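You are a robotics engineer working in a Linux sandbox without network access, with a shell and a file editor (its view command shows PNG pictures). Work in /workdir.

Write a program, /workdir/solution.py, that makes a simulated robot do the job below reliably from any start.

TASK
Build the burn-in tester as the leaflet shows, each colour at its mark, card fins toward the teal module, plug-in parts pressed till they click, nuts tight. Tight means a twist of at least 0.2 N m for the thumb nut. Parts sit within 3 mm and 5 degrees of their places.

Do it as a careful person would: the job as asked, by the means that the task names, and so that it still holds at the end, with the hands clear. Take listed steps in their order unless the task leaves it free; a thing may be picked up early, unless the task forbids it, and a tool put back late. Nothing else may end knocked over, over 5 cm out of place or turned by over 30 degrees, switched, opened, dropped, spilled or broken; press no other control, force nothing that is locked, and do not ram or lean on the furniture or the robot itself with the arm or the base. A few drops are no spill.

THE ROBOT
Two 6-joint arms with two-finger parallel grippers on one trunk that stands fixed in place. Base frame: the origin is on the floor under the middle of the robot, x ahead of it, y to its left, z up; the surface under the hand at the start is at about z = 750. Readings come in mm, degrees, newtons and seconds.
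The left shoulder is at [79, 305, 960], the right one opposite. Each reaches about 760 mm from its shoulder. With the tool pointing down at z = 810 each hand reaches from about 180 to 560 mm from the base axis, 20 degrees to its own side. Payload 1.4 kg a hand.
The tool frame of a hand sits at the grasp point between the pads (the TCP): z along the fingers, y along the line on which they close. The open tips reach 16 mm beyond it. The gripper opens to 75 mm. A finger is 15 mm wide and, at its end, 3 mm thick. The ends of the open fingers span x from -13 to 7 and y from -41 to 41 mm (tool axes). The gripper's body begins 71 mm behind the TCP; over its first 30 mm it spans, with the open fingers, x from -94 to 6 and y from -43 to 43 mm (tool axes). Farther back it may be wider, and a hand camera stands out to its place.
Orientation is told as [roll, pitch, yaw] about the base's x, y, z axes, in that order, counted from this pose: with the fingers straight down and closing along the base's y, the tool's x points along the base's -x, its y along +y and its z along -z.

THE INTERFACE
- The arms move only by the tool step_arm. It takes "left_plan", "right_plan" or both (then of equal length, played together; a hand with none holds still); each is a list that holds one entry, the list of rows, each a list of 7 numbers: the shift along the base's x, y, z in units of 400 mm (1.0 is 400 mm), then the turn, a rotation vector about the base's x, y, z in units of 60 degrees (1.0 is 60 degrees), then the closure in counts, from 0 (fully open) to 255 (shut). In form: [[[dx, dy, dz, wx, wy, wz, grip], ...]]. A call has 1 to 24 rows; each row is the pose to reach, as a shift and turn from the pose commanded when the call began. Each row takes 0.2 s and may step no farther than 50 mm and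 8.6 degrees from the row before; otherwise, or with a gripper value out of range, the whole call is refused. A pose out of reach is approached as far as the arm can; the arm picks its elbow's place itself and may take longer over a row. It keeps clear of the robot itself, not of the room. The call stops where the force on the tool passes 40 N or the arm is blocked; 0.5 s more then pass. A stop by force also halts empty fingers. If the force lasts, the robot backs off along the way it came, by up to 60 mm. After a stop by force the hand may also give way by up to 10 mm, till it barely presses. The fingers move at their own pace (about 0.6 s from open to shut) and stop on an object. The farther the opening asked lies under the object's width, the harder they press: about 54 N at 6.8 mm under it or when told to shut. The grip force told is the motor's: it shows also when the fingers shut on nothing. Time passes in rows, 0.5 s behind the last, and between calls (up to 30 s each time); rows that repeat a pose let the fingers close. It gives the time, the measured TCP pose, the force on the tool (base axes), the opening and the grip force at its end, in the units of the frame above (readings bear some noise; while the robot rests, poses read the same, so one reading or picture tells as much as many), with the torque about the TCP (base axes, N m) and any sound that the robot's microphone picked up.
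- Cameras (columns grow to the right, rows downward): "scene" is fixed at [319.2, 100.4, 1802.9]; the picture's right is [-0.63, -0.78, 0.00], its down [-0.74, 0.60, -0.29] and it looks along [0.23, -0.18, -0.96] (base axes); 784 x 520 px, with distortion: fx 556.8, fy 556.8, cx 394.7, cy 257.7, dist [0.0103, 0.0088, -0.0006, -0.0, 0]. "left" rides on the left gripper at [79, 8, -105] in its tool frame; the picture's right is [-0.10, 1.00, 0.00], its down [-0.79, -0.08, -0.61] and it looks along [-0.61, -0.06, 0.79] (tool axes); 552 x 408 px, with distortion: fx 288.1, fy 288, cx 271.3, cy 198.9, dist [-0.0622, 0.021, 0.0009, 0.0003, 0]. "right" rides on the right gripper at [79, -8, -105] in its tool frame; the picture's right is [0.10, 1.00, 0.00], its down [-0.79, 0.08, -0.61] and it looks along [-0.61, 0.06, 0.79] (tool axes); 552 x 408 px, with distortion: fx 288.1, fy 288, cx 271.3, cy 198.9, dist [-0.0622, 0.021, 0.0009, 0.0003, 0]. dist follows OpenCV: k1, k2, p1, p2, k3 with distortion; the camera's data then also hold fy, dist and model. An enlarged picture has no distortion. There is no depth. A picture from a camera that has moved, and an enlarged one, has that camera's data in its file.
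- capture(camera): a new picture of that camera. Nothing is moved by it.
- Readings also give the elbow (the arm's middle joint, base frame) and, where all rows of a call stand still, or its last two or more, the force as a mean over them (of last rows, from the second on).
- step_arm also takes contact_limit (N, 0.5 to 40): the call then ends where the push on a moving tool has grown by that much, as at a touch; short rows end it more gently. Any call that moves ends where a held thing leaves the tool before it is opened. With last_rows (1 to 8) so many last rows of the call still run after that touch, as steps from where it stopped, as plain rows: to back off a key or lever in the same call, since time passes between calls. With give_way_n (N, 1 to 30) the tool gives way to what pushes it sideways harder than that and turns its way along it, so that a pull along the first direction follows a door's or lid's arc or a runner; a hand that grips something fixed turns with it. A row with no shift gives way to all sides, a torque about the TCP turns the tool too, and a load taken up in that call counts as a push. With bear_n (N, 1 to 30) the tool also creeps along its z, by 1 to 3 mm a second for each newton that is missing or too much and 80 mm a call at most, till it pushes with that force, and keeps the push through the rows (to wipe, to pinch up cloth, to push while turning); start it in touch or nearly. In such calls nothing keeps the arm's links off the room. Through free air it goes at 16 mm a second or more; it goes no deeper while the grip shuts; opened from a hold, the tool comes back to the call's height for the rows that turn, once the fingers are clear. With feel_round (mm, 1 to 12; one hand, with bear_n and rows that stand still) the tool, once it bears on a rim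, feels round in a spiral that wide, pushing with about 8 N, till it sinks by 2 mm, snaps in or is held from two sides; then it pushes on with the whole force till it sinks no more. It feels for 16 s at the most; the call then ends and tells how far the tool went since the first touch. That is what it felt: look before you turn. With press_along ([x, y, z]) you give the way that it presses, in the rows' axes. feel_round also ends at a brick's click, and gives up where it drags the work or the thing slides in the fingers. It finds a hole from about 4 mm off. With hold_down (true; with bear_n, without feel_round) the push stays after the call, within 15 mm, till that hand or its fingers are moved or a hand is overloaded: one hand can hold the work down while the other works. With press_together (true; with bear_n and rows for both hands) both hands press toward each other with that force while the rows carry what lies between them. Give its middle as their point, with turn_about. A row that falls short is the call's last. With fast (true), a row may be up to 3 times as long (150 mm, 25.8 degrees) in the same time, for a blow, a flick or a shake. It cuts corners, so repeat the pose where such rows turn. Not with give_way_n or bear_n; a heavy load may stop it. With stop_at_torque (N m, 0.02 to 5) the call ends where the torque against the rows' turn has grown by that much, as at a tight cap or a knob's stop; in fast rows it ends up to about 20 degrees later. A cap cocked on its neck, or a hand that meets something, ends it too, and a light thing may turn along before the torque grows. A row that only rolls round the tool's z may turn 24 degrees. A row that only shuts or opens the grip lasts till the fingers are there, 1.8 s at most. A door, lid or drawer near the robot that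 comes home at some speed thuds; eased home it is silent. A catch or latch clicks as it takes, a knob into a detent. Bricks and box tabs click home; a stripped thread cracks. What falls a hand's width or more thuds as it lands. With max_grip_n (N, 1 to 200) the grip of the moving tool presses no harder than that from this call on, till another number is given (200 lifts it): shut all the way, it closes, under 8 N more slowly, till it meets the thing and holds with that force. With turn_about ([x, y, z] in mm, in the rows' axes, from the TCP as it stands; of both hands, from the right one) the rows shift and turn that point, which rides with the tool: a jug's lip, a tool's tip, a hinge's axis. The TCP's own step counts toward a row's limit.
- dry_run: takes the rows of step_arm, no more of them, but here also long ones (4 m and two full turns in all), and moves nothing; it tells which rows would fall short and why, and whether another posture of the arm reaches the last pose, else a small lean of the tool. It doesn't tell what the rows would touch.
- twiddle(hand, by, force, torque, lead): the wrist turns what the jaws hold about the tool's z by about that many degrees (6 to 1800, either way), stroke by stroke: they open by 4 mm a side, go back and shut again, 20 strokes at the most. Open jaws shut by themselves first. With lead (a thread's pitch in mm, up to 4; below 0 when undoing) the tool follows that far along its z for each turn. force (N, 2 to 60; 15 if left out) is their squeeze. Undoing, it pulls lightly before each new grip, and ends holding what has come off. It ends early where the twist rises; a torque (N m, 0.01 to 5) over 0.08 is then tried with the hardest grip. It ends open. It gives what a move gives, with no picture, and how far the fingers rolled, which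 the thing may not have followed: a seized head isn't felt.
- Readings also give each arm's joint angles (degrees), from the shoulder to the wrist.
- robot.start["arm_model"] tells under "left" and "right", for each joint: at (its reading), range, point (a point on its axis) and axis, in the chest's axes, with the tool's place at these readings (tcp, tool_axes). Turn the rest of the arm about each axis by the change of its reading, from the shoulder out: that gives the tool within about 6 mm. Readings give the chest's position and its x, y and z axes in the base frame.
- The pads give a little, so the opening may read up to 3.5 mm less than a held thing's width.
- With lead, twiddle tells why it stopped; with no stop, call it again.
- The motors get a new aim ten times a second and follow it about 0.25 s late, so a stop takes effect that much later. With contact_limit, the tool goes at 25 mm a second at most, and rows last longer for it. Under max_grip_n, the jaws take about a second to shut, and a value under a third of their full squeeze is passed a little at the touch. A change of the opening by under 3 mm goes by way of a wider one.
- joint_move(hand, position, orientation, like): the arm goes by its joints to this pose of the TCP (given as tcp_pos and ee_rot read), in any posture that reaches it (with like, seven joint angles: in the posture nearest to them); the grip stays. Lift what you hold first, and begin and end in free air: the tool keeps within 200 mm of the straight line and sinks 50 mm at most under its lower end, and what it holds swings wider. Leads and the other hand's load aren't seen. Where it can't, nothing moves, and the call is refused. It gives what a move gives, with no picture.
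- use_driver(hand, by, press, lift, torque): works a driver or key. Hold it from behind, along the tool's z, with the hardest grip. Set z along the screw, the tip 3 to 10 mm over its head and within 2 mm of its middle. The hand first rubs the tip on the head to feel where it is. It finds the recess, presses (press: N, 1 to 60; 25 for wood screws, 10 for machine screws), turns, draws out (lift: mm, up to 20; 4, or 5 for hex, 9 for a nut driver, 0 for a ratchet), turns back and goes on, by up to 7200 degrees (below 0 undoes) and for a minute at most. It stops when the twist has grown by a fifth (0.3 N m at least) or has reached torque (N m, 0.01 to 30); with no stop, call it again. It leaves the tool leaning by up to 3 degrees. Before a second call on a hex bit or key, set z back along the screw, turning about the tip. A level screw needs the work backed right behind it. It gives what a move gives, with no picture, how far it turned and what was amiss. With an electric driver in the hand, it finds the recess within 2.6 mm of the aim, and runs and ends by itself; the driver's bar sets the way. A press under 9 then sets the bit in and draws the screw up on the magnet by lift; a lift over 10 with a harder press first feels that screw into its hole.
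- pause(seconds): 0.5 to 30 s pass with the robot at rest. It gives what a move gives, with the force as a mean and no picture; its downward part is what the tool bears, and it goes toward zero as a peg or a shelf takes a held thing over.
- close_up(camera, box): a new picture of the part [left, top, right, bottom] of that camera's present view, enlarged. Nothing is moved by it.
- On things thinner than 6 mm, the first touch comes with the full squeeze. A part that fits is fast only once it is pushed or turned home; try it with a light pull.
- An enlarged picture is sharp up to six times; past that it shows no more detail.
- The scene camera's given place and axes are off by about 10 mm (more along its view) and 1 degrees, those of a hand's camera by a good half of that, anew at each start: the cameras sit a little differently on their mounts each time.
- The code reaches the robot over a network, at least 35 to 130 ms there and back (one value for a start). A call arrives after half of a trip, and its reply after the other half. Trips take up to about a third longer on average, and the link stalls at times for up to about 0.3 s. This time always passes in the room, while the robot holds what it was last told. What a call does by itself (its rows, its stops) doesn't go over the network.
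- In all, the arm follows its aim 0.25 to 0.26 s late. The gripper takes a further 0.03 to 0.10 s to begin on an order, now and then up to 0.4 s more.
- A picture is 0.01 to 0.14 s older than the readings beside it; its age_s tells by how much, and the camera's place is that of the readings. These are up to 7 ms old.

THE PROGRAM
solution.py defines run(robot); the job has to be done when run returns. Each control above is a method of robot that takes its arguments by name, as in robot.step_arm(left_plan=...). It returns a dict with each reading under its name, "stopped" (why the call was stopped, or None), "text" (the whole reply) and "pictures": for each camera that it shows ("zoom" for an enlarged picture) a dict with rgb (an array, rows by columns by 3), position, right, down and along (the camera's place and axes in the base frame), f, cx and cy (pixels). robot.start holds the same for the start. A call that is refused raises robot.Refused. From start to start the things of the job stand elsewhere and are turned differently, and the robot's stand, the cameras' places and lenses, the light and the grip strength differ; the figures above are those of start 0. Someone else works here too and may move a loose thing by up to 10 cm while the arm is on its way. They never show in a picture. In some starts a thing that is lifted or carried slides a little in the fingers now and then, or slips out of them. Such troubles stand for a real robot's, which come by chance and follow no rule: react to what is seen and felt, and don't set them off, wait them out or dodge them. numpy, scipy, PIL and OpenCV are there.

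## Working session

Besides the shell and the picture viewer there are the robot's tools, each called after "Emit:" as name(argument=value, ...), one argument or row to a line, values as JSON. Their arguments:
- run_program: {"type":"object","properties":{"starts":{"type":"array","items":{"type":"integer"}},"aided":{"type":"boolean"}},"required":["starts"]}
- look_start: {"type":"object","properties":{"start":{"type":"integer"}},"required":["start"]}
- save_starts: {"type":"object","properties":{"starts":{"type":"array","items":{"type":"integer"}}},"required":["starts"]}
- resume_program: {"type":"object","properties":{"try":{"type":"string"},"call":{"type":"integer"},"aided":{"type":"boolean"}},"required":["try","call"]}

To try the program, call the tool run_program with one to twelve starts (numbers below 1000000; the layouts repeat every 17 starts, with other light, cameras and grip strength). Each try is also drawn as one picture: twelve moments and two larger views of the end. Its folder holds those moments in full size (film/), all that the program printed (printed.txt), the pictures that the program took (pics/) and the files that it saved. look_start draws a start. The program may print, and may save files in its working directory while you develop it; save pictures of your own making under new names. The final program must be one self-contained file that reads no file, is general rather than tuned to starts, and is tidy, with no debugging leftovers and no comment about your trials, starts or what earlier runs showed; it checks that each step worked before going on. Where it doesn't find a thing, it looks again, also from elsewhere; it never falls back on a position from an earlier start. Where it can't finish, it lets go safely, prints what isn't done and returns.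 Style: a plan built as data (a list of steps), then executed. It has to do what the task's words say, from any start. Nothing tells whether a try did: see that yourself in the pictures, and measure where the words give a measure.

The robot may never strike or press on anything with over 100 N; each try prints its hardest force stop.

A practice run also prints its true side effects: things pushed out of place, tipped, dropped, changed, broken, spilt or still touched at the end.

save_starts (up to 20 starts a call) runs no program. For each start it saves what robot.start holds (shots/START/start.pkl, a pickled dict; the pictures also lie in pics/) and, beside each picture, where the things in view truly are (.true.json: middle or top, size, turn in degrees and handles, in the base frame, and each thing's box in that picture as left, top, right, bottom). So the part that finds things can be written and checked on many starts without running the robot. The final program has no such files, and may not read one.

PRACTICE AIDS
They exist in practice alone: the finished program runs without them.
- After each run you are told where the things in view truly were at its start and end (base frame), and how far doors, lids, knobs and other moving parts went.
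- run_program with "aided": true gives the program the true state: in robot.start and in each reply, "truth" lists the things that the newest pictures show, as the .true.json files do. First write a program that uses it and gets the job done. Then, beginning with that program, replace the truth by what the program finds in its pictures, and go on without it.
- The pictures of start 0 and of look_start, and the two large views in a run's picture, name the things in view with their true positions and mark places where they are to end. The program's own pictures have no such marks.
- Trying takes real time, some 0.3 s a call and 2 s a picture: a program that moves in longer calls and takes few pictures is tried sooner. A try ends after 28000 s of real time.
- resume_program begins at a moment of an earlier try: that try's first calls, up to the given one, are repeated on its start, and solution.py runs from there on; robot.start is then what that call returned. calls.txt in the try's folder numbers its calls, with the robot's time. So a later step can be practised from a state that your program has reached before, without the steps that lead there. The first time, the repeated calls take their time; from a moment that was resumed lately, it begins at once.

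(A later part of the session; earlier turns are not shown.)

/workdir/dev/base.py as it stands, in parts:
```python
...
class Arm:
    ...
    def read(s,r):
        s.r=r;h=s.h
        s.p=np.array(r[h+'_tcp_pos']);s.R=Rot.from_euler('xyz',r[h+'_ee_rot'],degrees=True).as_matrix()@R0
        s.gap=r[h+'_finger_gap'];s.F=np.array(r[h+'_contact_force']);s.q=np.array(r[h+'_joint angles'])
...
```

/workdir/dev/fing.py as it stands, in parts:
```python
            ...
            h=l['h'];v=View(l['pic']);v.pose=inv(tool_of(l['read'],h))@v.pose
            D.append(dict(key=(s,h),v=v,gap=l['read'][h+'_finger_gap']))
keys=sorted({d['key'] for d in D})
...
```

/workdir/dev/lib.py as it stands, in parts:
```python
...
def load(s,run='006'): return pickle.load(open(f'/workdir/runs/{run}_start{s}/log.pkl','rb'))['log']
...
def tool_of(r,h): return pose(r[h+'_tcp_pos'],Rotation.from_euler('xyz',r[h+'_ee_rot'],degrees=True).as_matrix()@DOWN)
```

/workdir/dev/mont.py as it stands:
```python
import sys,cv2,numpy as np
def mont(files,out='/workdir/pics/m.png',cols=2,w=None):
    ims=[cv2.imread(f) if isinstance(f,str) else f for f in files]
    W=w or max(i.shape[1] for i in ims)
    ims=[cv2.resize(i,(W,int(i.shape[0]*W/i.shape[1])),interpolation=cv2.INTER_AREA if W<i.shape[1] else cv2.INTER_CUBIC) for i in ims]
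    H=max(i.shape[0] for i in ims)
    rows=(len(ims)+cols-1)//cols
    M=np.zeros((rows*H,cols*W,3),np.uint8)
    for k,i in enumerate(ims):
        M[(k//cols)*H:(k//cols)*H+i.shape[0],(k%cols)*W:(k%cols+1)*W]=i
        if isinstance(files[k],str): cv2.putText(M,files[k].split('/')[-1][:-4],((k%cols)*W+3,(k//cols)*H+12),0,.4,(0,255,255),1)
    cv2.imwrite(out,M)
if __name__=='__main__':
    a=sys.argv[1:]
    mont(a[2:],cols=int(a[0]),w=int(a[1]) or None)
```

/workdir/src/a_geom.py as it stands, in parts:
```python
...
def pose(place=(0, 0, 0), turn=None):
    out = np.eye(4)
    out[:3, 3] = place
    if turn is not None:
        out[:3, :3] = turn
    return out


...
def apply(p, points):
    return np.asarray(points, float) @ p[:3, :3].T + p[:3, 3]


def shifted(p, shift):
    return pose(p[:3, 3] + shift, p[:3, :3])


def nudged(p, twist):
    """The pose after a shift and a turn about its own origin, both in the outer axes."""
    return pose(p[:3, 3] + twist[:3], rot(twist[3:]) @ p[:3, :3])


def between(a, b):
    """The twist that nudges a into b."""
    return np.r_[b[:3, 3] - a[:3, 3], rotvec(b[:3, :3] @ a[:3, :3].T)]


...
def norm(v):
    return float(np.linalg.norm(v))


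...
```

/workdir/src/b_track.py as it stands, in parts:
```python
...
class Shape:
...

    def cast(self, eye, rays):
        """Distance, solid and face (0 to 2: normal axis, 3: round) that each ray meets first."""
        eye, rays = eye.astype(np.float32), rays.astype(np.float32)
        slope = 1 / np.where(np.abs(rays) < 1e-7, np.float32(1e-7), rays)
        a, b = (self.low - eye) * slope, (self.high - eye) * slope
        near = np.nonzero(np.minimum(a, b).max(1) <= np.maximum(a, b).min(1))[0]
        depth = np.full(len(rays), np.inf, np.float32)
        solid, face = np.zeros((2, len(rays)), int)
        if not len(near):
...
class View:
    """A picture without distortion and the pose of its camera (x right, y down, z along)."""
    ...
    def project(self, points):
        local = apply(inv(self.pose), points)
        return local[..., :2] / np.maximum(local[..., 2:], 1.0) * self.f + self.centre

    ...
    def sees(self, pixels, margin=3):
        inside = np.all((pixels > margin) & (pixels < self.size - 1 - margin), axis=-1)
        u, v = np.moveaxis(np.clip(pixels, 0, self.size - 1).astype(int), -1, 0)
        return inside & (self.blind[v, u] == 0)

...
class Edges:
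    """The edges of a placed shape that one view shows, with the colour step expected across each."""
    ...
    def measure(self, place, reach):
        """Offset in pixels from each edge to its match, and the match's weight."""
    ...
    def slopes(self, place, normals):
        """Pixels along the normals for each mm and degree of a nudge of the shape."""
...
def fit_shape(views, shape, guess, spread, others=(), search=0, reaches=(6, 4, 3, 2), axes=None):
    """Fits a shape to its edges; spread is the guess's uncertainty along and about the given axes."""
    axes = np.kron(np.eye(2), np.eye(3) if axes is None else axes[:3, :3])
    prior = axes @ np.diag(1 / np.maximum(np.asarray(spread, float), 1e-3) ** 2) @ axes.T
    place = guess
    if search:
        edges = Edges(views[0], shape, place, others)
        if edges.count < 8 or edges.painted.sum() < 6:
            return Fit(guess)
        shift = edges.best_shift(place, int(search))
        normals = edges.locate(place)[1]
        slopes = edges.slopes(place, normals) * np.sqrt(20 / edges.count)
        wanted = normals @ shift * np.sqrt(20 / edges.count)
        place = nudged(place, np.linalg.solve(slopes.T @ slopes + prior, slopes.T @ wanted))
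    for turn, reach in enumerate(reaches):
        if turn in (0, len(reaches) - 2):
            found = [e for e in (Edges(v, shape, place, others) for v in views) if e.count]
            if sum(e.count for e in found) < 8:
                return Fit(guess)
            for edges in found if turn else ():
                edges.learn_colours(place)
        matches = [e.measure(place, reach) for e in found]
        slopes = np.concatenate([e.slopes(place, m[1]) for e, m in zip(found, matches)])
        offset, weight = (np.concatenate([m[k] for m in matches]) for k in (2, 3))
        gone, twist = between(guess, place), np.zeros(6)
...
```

```bash
cd /workdir; python3 - <<'EOF'
s=open('src/b_track.py').read()
s=s.replace("""    def cast(self, eye, rays):""","""    def edges(self, view, place, others):
        return Edges(view, self, place, others)

    def cast(self, eye, rays):""")
s=s.replace("edges = Edges(views[0], shape, place, others)","edges = shape.edges(views[0], place, others)").replace("(Edges(v, shape, place, others) for v in views)","(shape.edges(v, place, others) for v in views)")
open('src/b_track.py','w').write(s)
EOF
cd dev; cat > fing2.py <<'EOF'
from lib import *
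from scipy.optimize import least_squares
def lines(p,gap):
    t0,t1,t2,zk,xa,xb,zb,xc,te=p
    L=[((6,t0+.3,14),(6,t1,zk+2),24),((6,t1+1,zk-3),(6,t2,-45),14),((xa,0,14.5),(xb,0,zb),14),((xb-2,0,zb-2.5),(xc,0,-25),10),((6,te,15.8),(6,te+.6,15.8),6)]
    P=[];W=[];S=[]
    for s in(-1,1):
        for k,(a,b,n) in enumerate(L):
            if k in(2,3) and gap<60: continue
            a=np.array(a,float);b=np.array(b,float);q=a+np.linspace(0,1,n)[:,None]*(b-a);q[:,1]=s*(q[:,1]+gap/2)
            w=(b-a)*(1,s,1)/norm(b-a);P.append(q);W.append(np.tile(w,(n,1)));S.append(np.full(n,s*(1 if k<2 else -1)))
    return np.concatenate(P),np.concatenate(W)*np.concatenate(S)[:,None]
class FE(Edges):
    def __init__(s,view,place,p):
        s.view=view;P,W=lines(p,view.gap);s.keep=view.sees(view.project(apply(place,P)),6)
        s.points,s.ways=P[s.keep],W[s.keep];s.count=len(s.points);s.painted=np.ones(s.count,bool);s.step=np.full((s.count,3),-100.)
    def learn_colours(s,place):pass
class F:
    def __init__(s,p):s.p=p
    def edges(s,v,place,o):return FE(v,place,s.p)
D={}
def add(key,pic,r,h):
    v=View(pic);v.pose=inv(tool_of(r,h))@v.pose;v.gap=r[h+'_finger_gap'];D.setdefault(key,[]).append(v)
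for s in(0,8,11):
    L=load(s,'007')
    for h in('right','left'):
        for l in [l for l in L if l['h']==h and l['tag']=='board'][::6]: add((s,h),l['pic'],l['read'],h)
    for l in L+load(s):
        if l['tag']=='fing': add((s,l['h']),l['pic'],l['read'],l['h'])
p=np.array([1.6,6.4,21,-12.5,-2,-18,3,-40,.5])
M={}
for k,vs in D.items():
    fs=[fit_shape([v]+vs[:6],F(p),np.eye(4),(6,6,6,.4,.4,.4),search=30,reaches=(10,6,4,3)) for v in vs[:3]]
    f=max(fs,key=lambda f:f.share);M[k]=f.pose;print(k,between(np.eye(4),f.pose),[round(f.share,2) for f in fs])
K=list(D)
for it,reach in enumerate((8,6,4,3,2,2)):
    obs=[]
    for i,k in enumerate(K):
        for v in D[k]:
            e=FE(v,M[k],p);px,n,off,w=e.measure(M[k],reach);obs.append((i,v,e.keep,px+n*off[:,None],n,np.sqrt(w)))
    def res(x):
        Ms=[nudged(np.eye(4),x[9+6*i:15+6*i]) for i in range(len(K))];LL={g:lines(x[:9],g)[0] for g in {o[1].gap for o in obs}}
        return np.concatenate([((v.project(apply(Ms[i],LL[v.gap][kp]))-px)*n).sum(1)*w for i,v,kp,px,n,w in obs]+[(x[9:].reshape(-1,6)*[.05,.05,.05,3,3,3]).ravel(),(x[:9]-p)*.3])
    o=least_squares(res,np.r_[p,np.ravel([between(np.eye(4),M[k]) for k in K])],loss='cauchy',f_scale=.7,max_nfev=8)
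    p=o.x[:9];M={k:nudged(np.eye(4),o.x[9+6*i:15+6*i]) for i,k in enumerate(K)}
print(p,np.median(np.abs(o.fun)));print(o.x[9:].reshape(-1,6))
ims=[]
for k,j in(((8,'right'),6),((8,'right'),7),((11,'left'),6),((11,'left'),0),((0,'left'),8),((0,'right'),1)):
    v=D[k][j];im=(255*(v.rgb/255.)**.6).astype(np.uint8)[...,::-1].copy()
    for q in v.project(apply(M[k],lines(p,v.gap)[0])): cv2.circle(im,tuple((q*16).astype(int)),12,(0,0,255),-1,cv2.LINE_AA,4)
    ims.append(im[::-1,::-1])
mont(ims,cols=3)
EOF
python3 fing2.py
```

```text
(0, 'right') [-0.2   4.71  2.59 -0.31  0.19  0.38] [np.float64(0.15), np.float64(0.14), np.float64(0.11)]
(0, 'left') [-3.95 -4.1  -3.09 -0.51  0.05  0.56] [np.float64(0.18), np.float64(0.17), np.float64(0.2)]
(8, 'right') [  3.67   5.75 -10.76   0.2    0.01  -0.19] [np.float64(0.15), np.float64(0.11), np.float64(0.11)]
(8, 'left') [ 6.   -3.88 12.    0.17  0.37 -0.4 ] [np.float64(0.16), np.float64(0.19), np.float64(0.18)]
(11, 'right') [ 1.4   8.78 -1.98  0.05  0.05 -0.03] [np.float64(0.17), np.float64(0.15), np.float64(0.18)]
(11, 'left') [ 1.77 -5.67 -0.54  0.04  0.03 -0.  ] [np.float64(0.11), np.float64(0.11), np.float64(0.11)]
[  2.84   6.51  19.78 -15.2    5.13 -14.33   3.55 -40.03  14.34] 0.0
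[[-0.5   4.3   5.92  1.04  1.01  0.49]
 [-5.17 -3.68 -3.25 -2.39  1.73  1.43]
 [ 3.42  6.6  -9.89  4.08  1.21  1.93]
 [ 5.27 -3.55 13.69  0.09 -1.    0.  ]
 [ 0.44  8.83 -0.07  0.26 -0.1  -0.88]
 [ 1.15 -6.55  1.72 -0.14 -1.83 -1.24]]
```

View /workdir/pics/m.png

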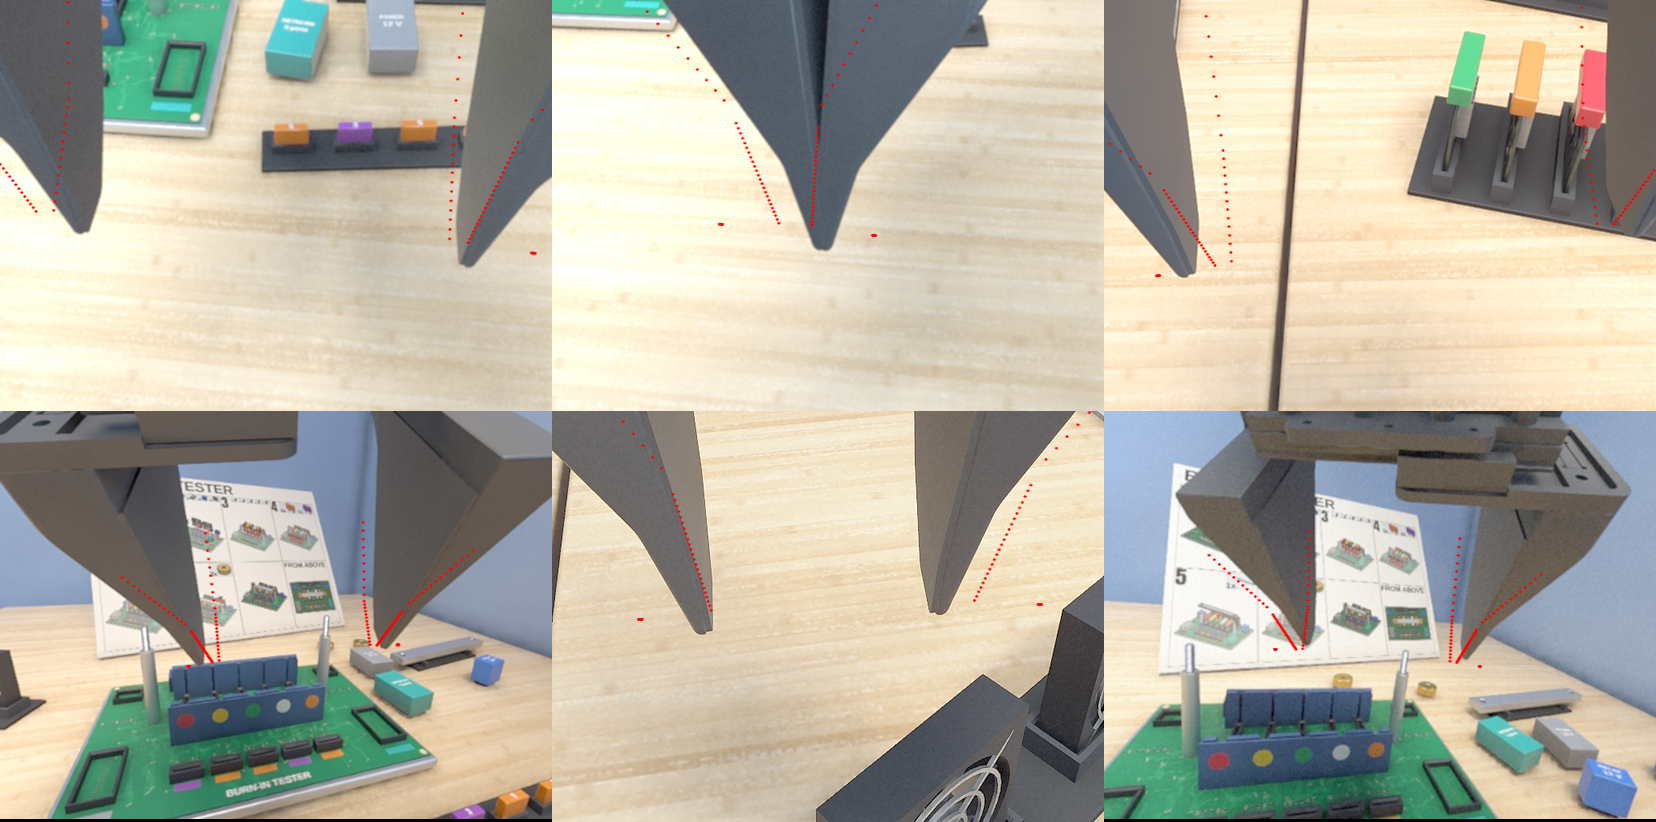

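```bash
cd /workdir/dev; python3 - <<'EOF'
s=open('fing2.py').read()
s=s.replace("-100.)","100.)").replace("""fs=[fit_shape([v]+vs[:6],F(p),np.eye(4),(6,6,6,.4,.4,.4),search=30,reaches=(10,6,4,3)) for v in vs[:3]]""","""fs=[fit_shape(vs[j:6]+vs[:j],F(p),pose(d*np.array([-.55,0,.83])),(6,6,6,.4,.4,.4),search=40,reaches=(10,6,4,3)) for j in(0,1) for d in(-20,-10,0,10,20)]""").replace("[round(f.share,2) for f in fs]","np.array([f.share for f in fs])")
open('fing2.py','w').write(s)
EOF
python3 fing2.py
```

```text
(0, 'right') [ 0.32 -1.02  0.86 -0.25  0.61  0.09] [0.37 0.71 0.71 0.71 0.71 0.36 0.71 0.71 0.71 0.39]
(0, 'left') [-5.14  0.62  1.8   0.19  0.43 -0.05] [0.36 0.63 0.63 0.64 0.4  0.35 0.63 0.63 0.64 0.63]
(8, 'right') [ 1.66  0.74  0.92  0.2   0.1  -0.13] [0.39 0.69 0.69 0.69 0.19 0.32 0.68 0.69 0.69 0.38]
(8, 'left') [-4.83  3.01  6.45  0.29  0.22  0.03] [0.32 0.37 0.66 0.66 0.66 0.33 0.48 0.67 0.66 0.66]
(11, 'right') [-10.15  -1.43   3.29  -0.     0.14   0.13] [0.37 0.42 0.68 0.68 0.68 0.42 0.4  0.68 0.68 0.68]
(11, 'left') [ 13.01  -3.47 -15.59   0.11   0.09  -0.15] [0.65 0.65 0.39 0.39 0.37 0.66 0.66 0.39 0.39 0.37]
[  1.23   5.72  19.31 -11.6   -6.92 -18.02   2.24 -35.57   0.45] 0.29511310548201614
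[[  0.89  -1.16   1.11  -0.36   0.38  -0.06]
 [ -4.57   0.8    2.33   0.6    0.28   0.56]
 [  2.38   1.06   1.15   0.29  -0.24   0.41]
 [ -4.23   3.33   7.11   0.73  -0.05   0.77]
 [ -9.69  -1.56   4.02  -0.01  -0.11  -0.04]
 [ 13.39  -3.19 -14.97   0.38   0.06   0.26]]
```

View /workdir/pics/m.png

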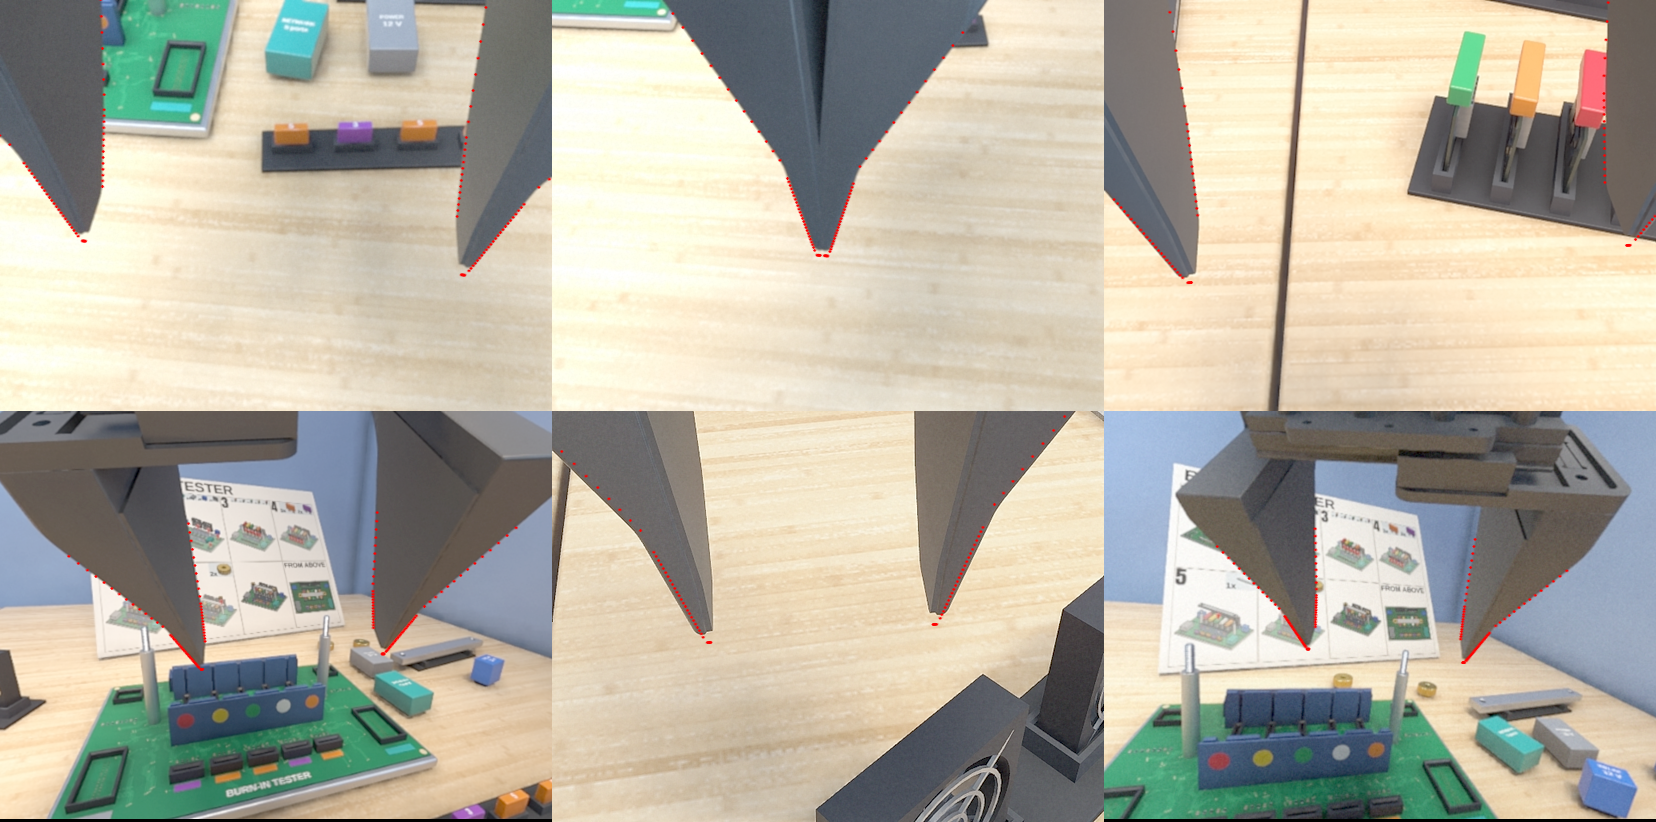

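```bash
cd /workdir/dev; python3 - <<'EOF'
s=open('fing2.py').read()
s=s.replace("p=np.array([1.6,6.4,21,-12.5,-2,-18,3,-40,.5])","p=np.array([1.55,6.3,20.3,-11.6,-5,-17,3,-35,.45])")
s=s.replace("((xa,0,14.5),(xb,0,zb),14)","((xa,0,15),(xb,0,zb),14)")
s=s.replace("print(k,between(np.eye(4),f.pose),np.array([f.share for f in fs]))","M[k]=shifted(M[k],[-1.2,0,-1.])")
s=s.replace("ims=[]\n","""for k in K:
    o=[]
    for v in D[k][6:]:
        g0=v.gap
        for it in range(5):
            e=FE(v,M[k],p);px,n,off,w=e.measure(M[k],8 if it<2 else 3);J=e.slopes(M[k],n)[:,1]*np.sign(e.points[:,1])/2;w=w*(np.abs(J)>.8)
            v.gap+=np.median((off/J)[w>.3])
        o.append((g0,v.gap))
    print(k,np.array(o).ravel())
ims=[]
""")
open('fing2.py','w').write(s)
EOF
python3 fing2.py
```

```text
[  1.29   5.74  19.43 -11.37  -6.61 -17.99   2.47 -35.69   0.82] 0.2972268843702257
[[  0.84  -1.16   0.85  -0.36   0.33  -0.07]
 [ -4.66   0.79   2.01   0.6    0.09   0.55]
 [  2.35   1.06   0.88   0.29  -0.27   0.42]
 [ -4.23   3.32   6.89   0.74   0.03   0.77]
 [ -9.72  -1.61   3.99  -0.1   -0.04  -0.17]
 [ 13.41  -3.23 -15.14   0.38   0.15   0.2 ]]
(0, 'right') [75.   75.54  0.    0.09 37.   38.37  0.   -0.14]
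(0, 'left') [75.   75.64  0.    0.   37.   38.72  0.    0.03]
(8, 'right') [75.1  75.23  0.    0.13 37.   38.49  0.   -0.07]
(8, 'left') [75.1  75.56  0.    0.21 37.   38.13  0.   -0.08]
(11, 'right') [75.   75.    0.   -1.04 37.   37.57  0.   -0.66]
(11, 'left') [75.   75.48  0.   -0.25 37.   37.18  0.   -1.  ]
```

```bash
cd /workdir/dev; python3 - <<'EOF'
s=open('fing2.py').read()
s=s.replace("p=np.array([1.55,6.3,20.3,-11.6,-5,-17,3,-35,.45])","p=np.array([2.1,6.3,20,-9.5,-5,-17,4.5,-35,15.8])")
s=s.replace("((6,te,15.8),(6,te+.6,15.8),6)","((6,.7,te),(6,1.5,te),6)").replace("(6,t0+.3,14)","(6,t0+.3,13.5)")
s=s.replace("if l['tag']=='fing': add","if l['tag']=='fing' and l['read'][l['h']+'_finger_gap']>5: add")
s=s.replace("M[k]=shifted(M[k],[-1.2,0,-1.])","pass")
s=s.replace("(((8,'right'),6),((8,'right'),7),((11,'left'),6),((11,'left'),0),((0,'left'),8),((0,'right'),1))","(((8,'right'),6),((8,'right'),7),((11,'left'),6))")
open('fing2.py','w').write(s)
EOF
python3 fing2.py
```

```text
[  3.67   7.16  23.14  -6.1   -6.22 -15.44   4.55 -34.36  20.75] 0.3312090439360856
[[ -1.51  -0.98  -0.81  -0.18   0.88   0.1 ]
 [ -6.98   0.71   0.29   0.59   0.72   0.55]
 [  0.11   1.57  -0.99   0.85   0.05   1.14]
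 [ -6.55   3.58   4.58   1.11   0.67   1.35]
 [-12.32  -1.07   1.83   0.55   0.04   0.87]
 [ 11.55  -4.28 -17.54  -0.88   0.1   -1.5 ]]
(0, 'right') [75.   75.54 37.   37.  ]
(0, 'left') [75.   75.1  37.   37.08]
(8, 'right') [75.1  75.05 37.   37.07]
(8, 'left') [75.1  75.45 37.   37.06]
(11, 'right') [75.   75.02 37.   37.03]
(11, 'left') [75.   75.16 37.   36.84]
```

View /workdir/pics/m.png

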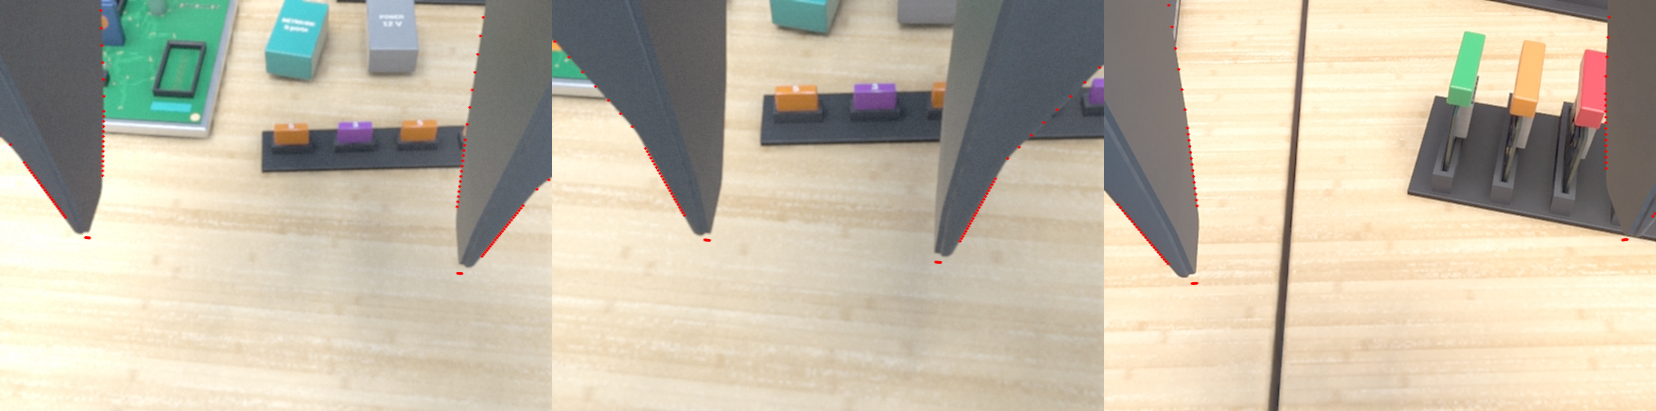

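```bash
cd /workdir && ls -la . src dev && wc -l src/*.py dev/*.py
```

```text
.:
total 40
drwxr-xr-x  8 agent agent 4096 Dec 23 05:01 .
drwxr-xr-x 22 root  root  4096 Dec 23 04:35 ..
drwxr-xr-x  3 agent agent 4096 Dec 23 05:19 dev
drwxr-xr-x  2 agent agent 4096 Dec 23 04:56 pics
drwxr-xr-x 13 agent agent 4096 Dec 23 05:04 runs
drwxr-xr-x 19 agent agent 4096 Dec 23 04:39 shots
-rw-r--r--  1 agent agent 2297 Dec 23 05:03 solution.py
drwxr-xr-x  2 agent agent 4096 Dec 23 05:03 src
drwxr-xr-x  3 agent agent 4096 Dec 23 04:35 start0

dev:
total 138444
drwxr-xr-x 3 agent agent      4096 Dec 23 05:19 .
drwxr-xr-x 8 agent agent      4096 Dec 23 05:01 ..
drwxr-xr-x 2 agent agent      4096 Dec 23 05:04 __pycache__
-rw-r--r-- 1 agent agent      1549 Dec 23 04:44 base.py
-rw-r--r-- 1 agent agent 141473981 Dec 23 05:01 board.pkl
-rw-r--r-- 1 agent agent       889 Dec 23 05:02 boardpar.pkl
-rw-r--r-- 1 agent agent    206321 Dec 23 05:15 cal1.pkl
-rw-r--r-- 1 agent agent      1457 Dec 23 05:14 cal1.py
-rw-r--r-- 1 agent agent      1405 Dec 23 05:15 cal2.py
-rw-r--r-- 1 agent agent      1318 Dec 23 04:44 e1.py
-rw-r--r-- 1 agent agent      1044 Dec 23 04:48 e2.py
-rw-r--r-- 1 agent agent      2420 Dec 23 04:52 e3.py
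-rw-r--r-- 1 agent agent      2297 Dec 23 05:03 e4.py
-rw-r--r-- 1 agent agent      1500 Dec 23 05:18 fing.py
-rw-r--r-- 1 agent agent      3273 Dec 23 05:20 fing2.py
-rw-r--r-- 1 agent agent      2941 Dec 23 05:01 fitboard.py
-rw-r--r-- 1 agent agent       417 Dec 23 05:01 fitboard2.py
-rw-r--r-- 1 agent agent      2060 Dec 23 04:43 kin.py
-rw-r--r-- 1 agent agent      2770 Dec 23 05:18 lib.py
-rw-r--r-- 1 agent agent       789 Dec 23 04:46 mont.py
-rw-r--r-- 1 agent agent       714 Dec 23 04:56 rect.py
-rw-r--r-- 1 agent agent      2810 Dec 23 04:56 tri.py

src:
total 36
drwxr-xr-x 2 agent agent  4096 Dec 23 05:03 .
drwxr-xr-x 8 agent agent  4096 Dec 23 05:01 ..
-rw-r--r-- 1 agent agent  1805 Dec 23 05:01 a_geom.py
-rw-r--r-- 1 agent agent 16739 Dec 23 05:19 b_track.py
-rw-r--r-- 1 agent agent  3430 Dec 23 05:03 d_kin.py
   79 src/a_geom.py
  315 src/b_track.py
   63 src/d_kin.py
   28 dev/base.py
   25 dev/cal1.py
   24 dev/cal2.py
   25 dev/e1.py
   26 dev/e2.py
   38 dev/e3.py
   36 dev/e4.py
   30 dev/fing.py
   61 dev/fing2.py
   42 dev/fitboard.py
   10 dev/fitboard2.py
   46 dev/kin.py
   44 dev/lib.py
   15 dev/mont.py
   12 dev/rect.py
   38 dev/tri.py
  957 total
```

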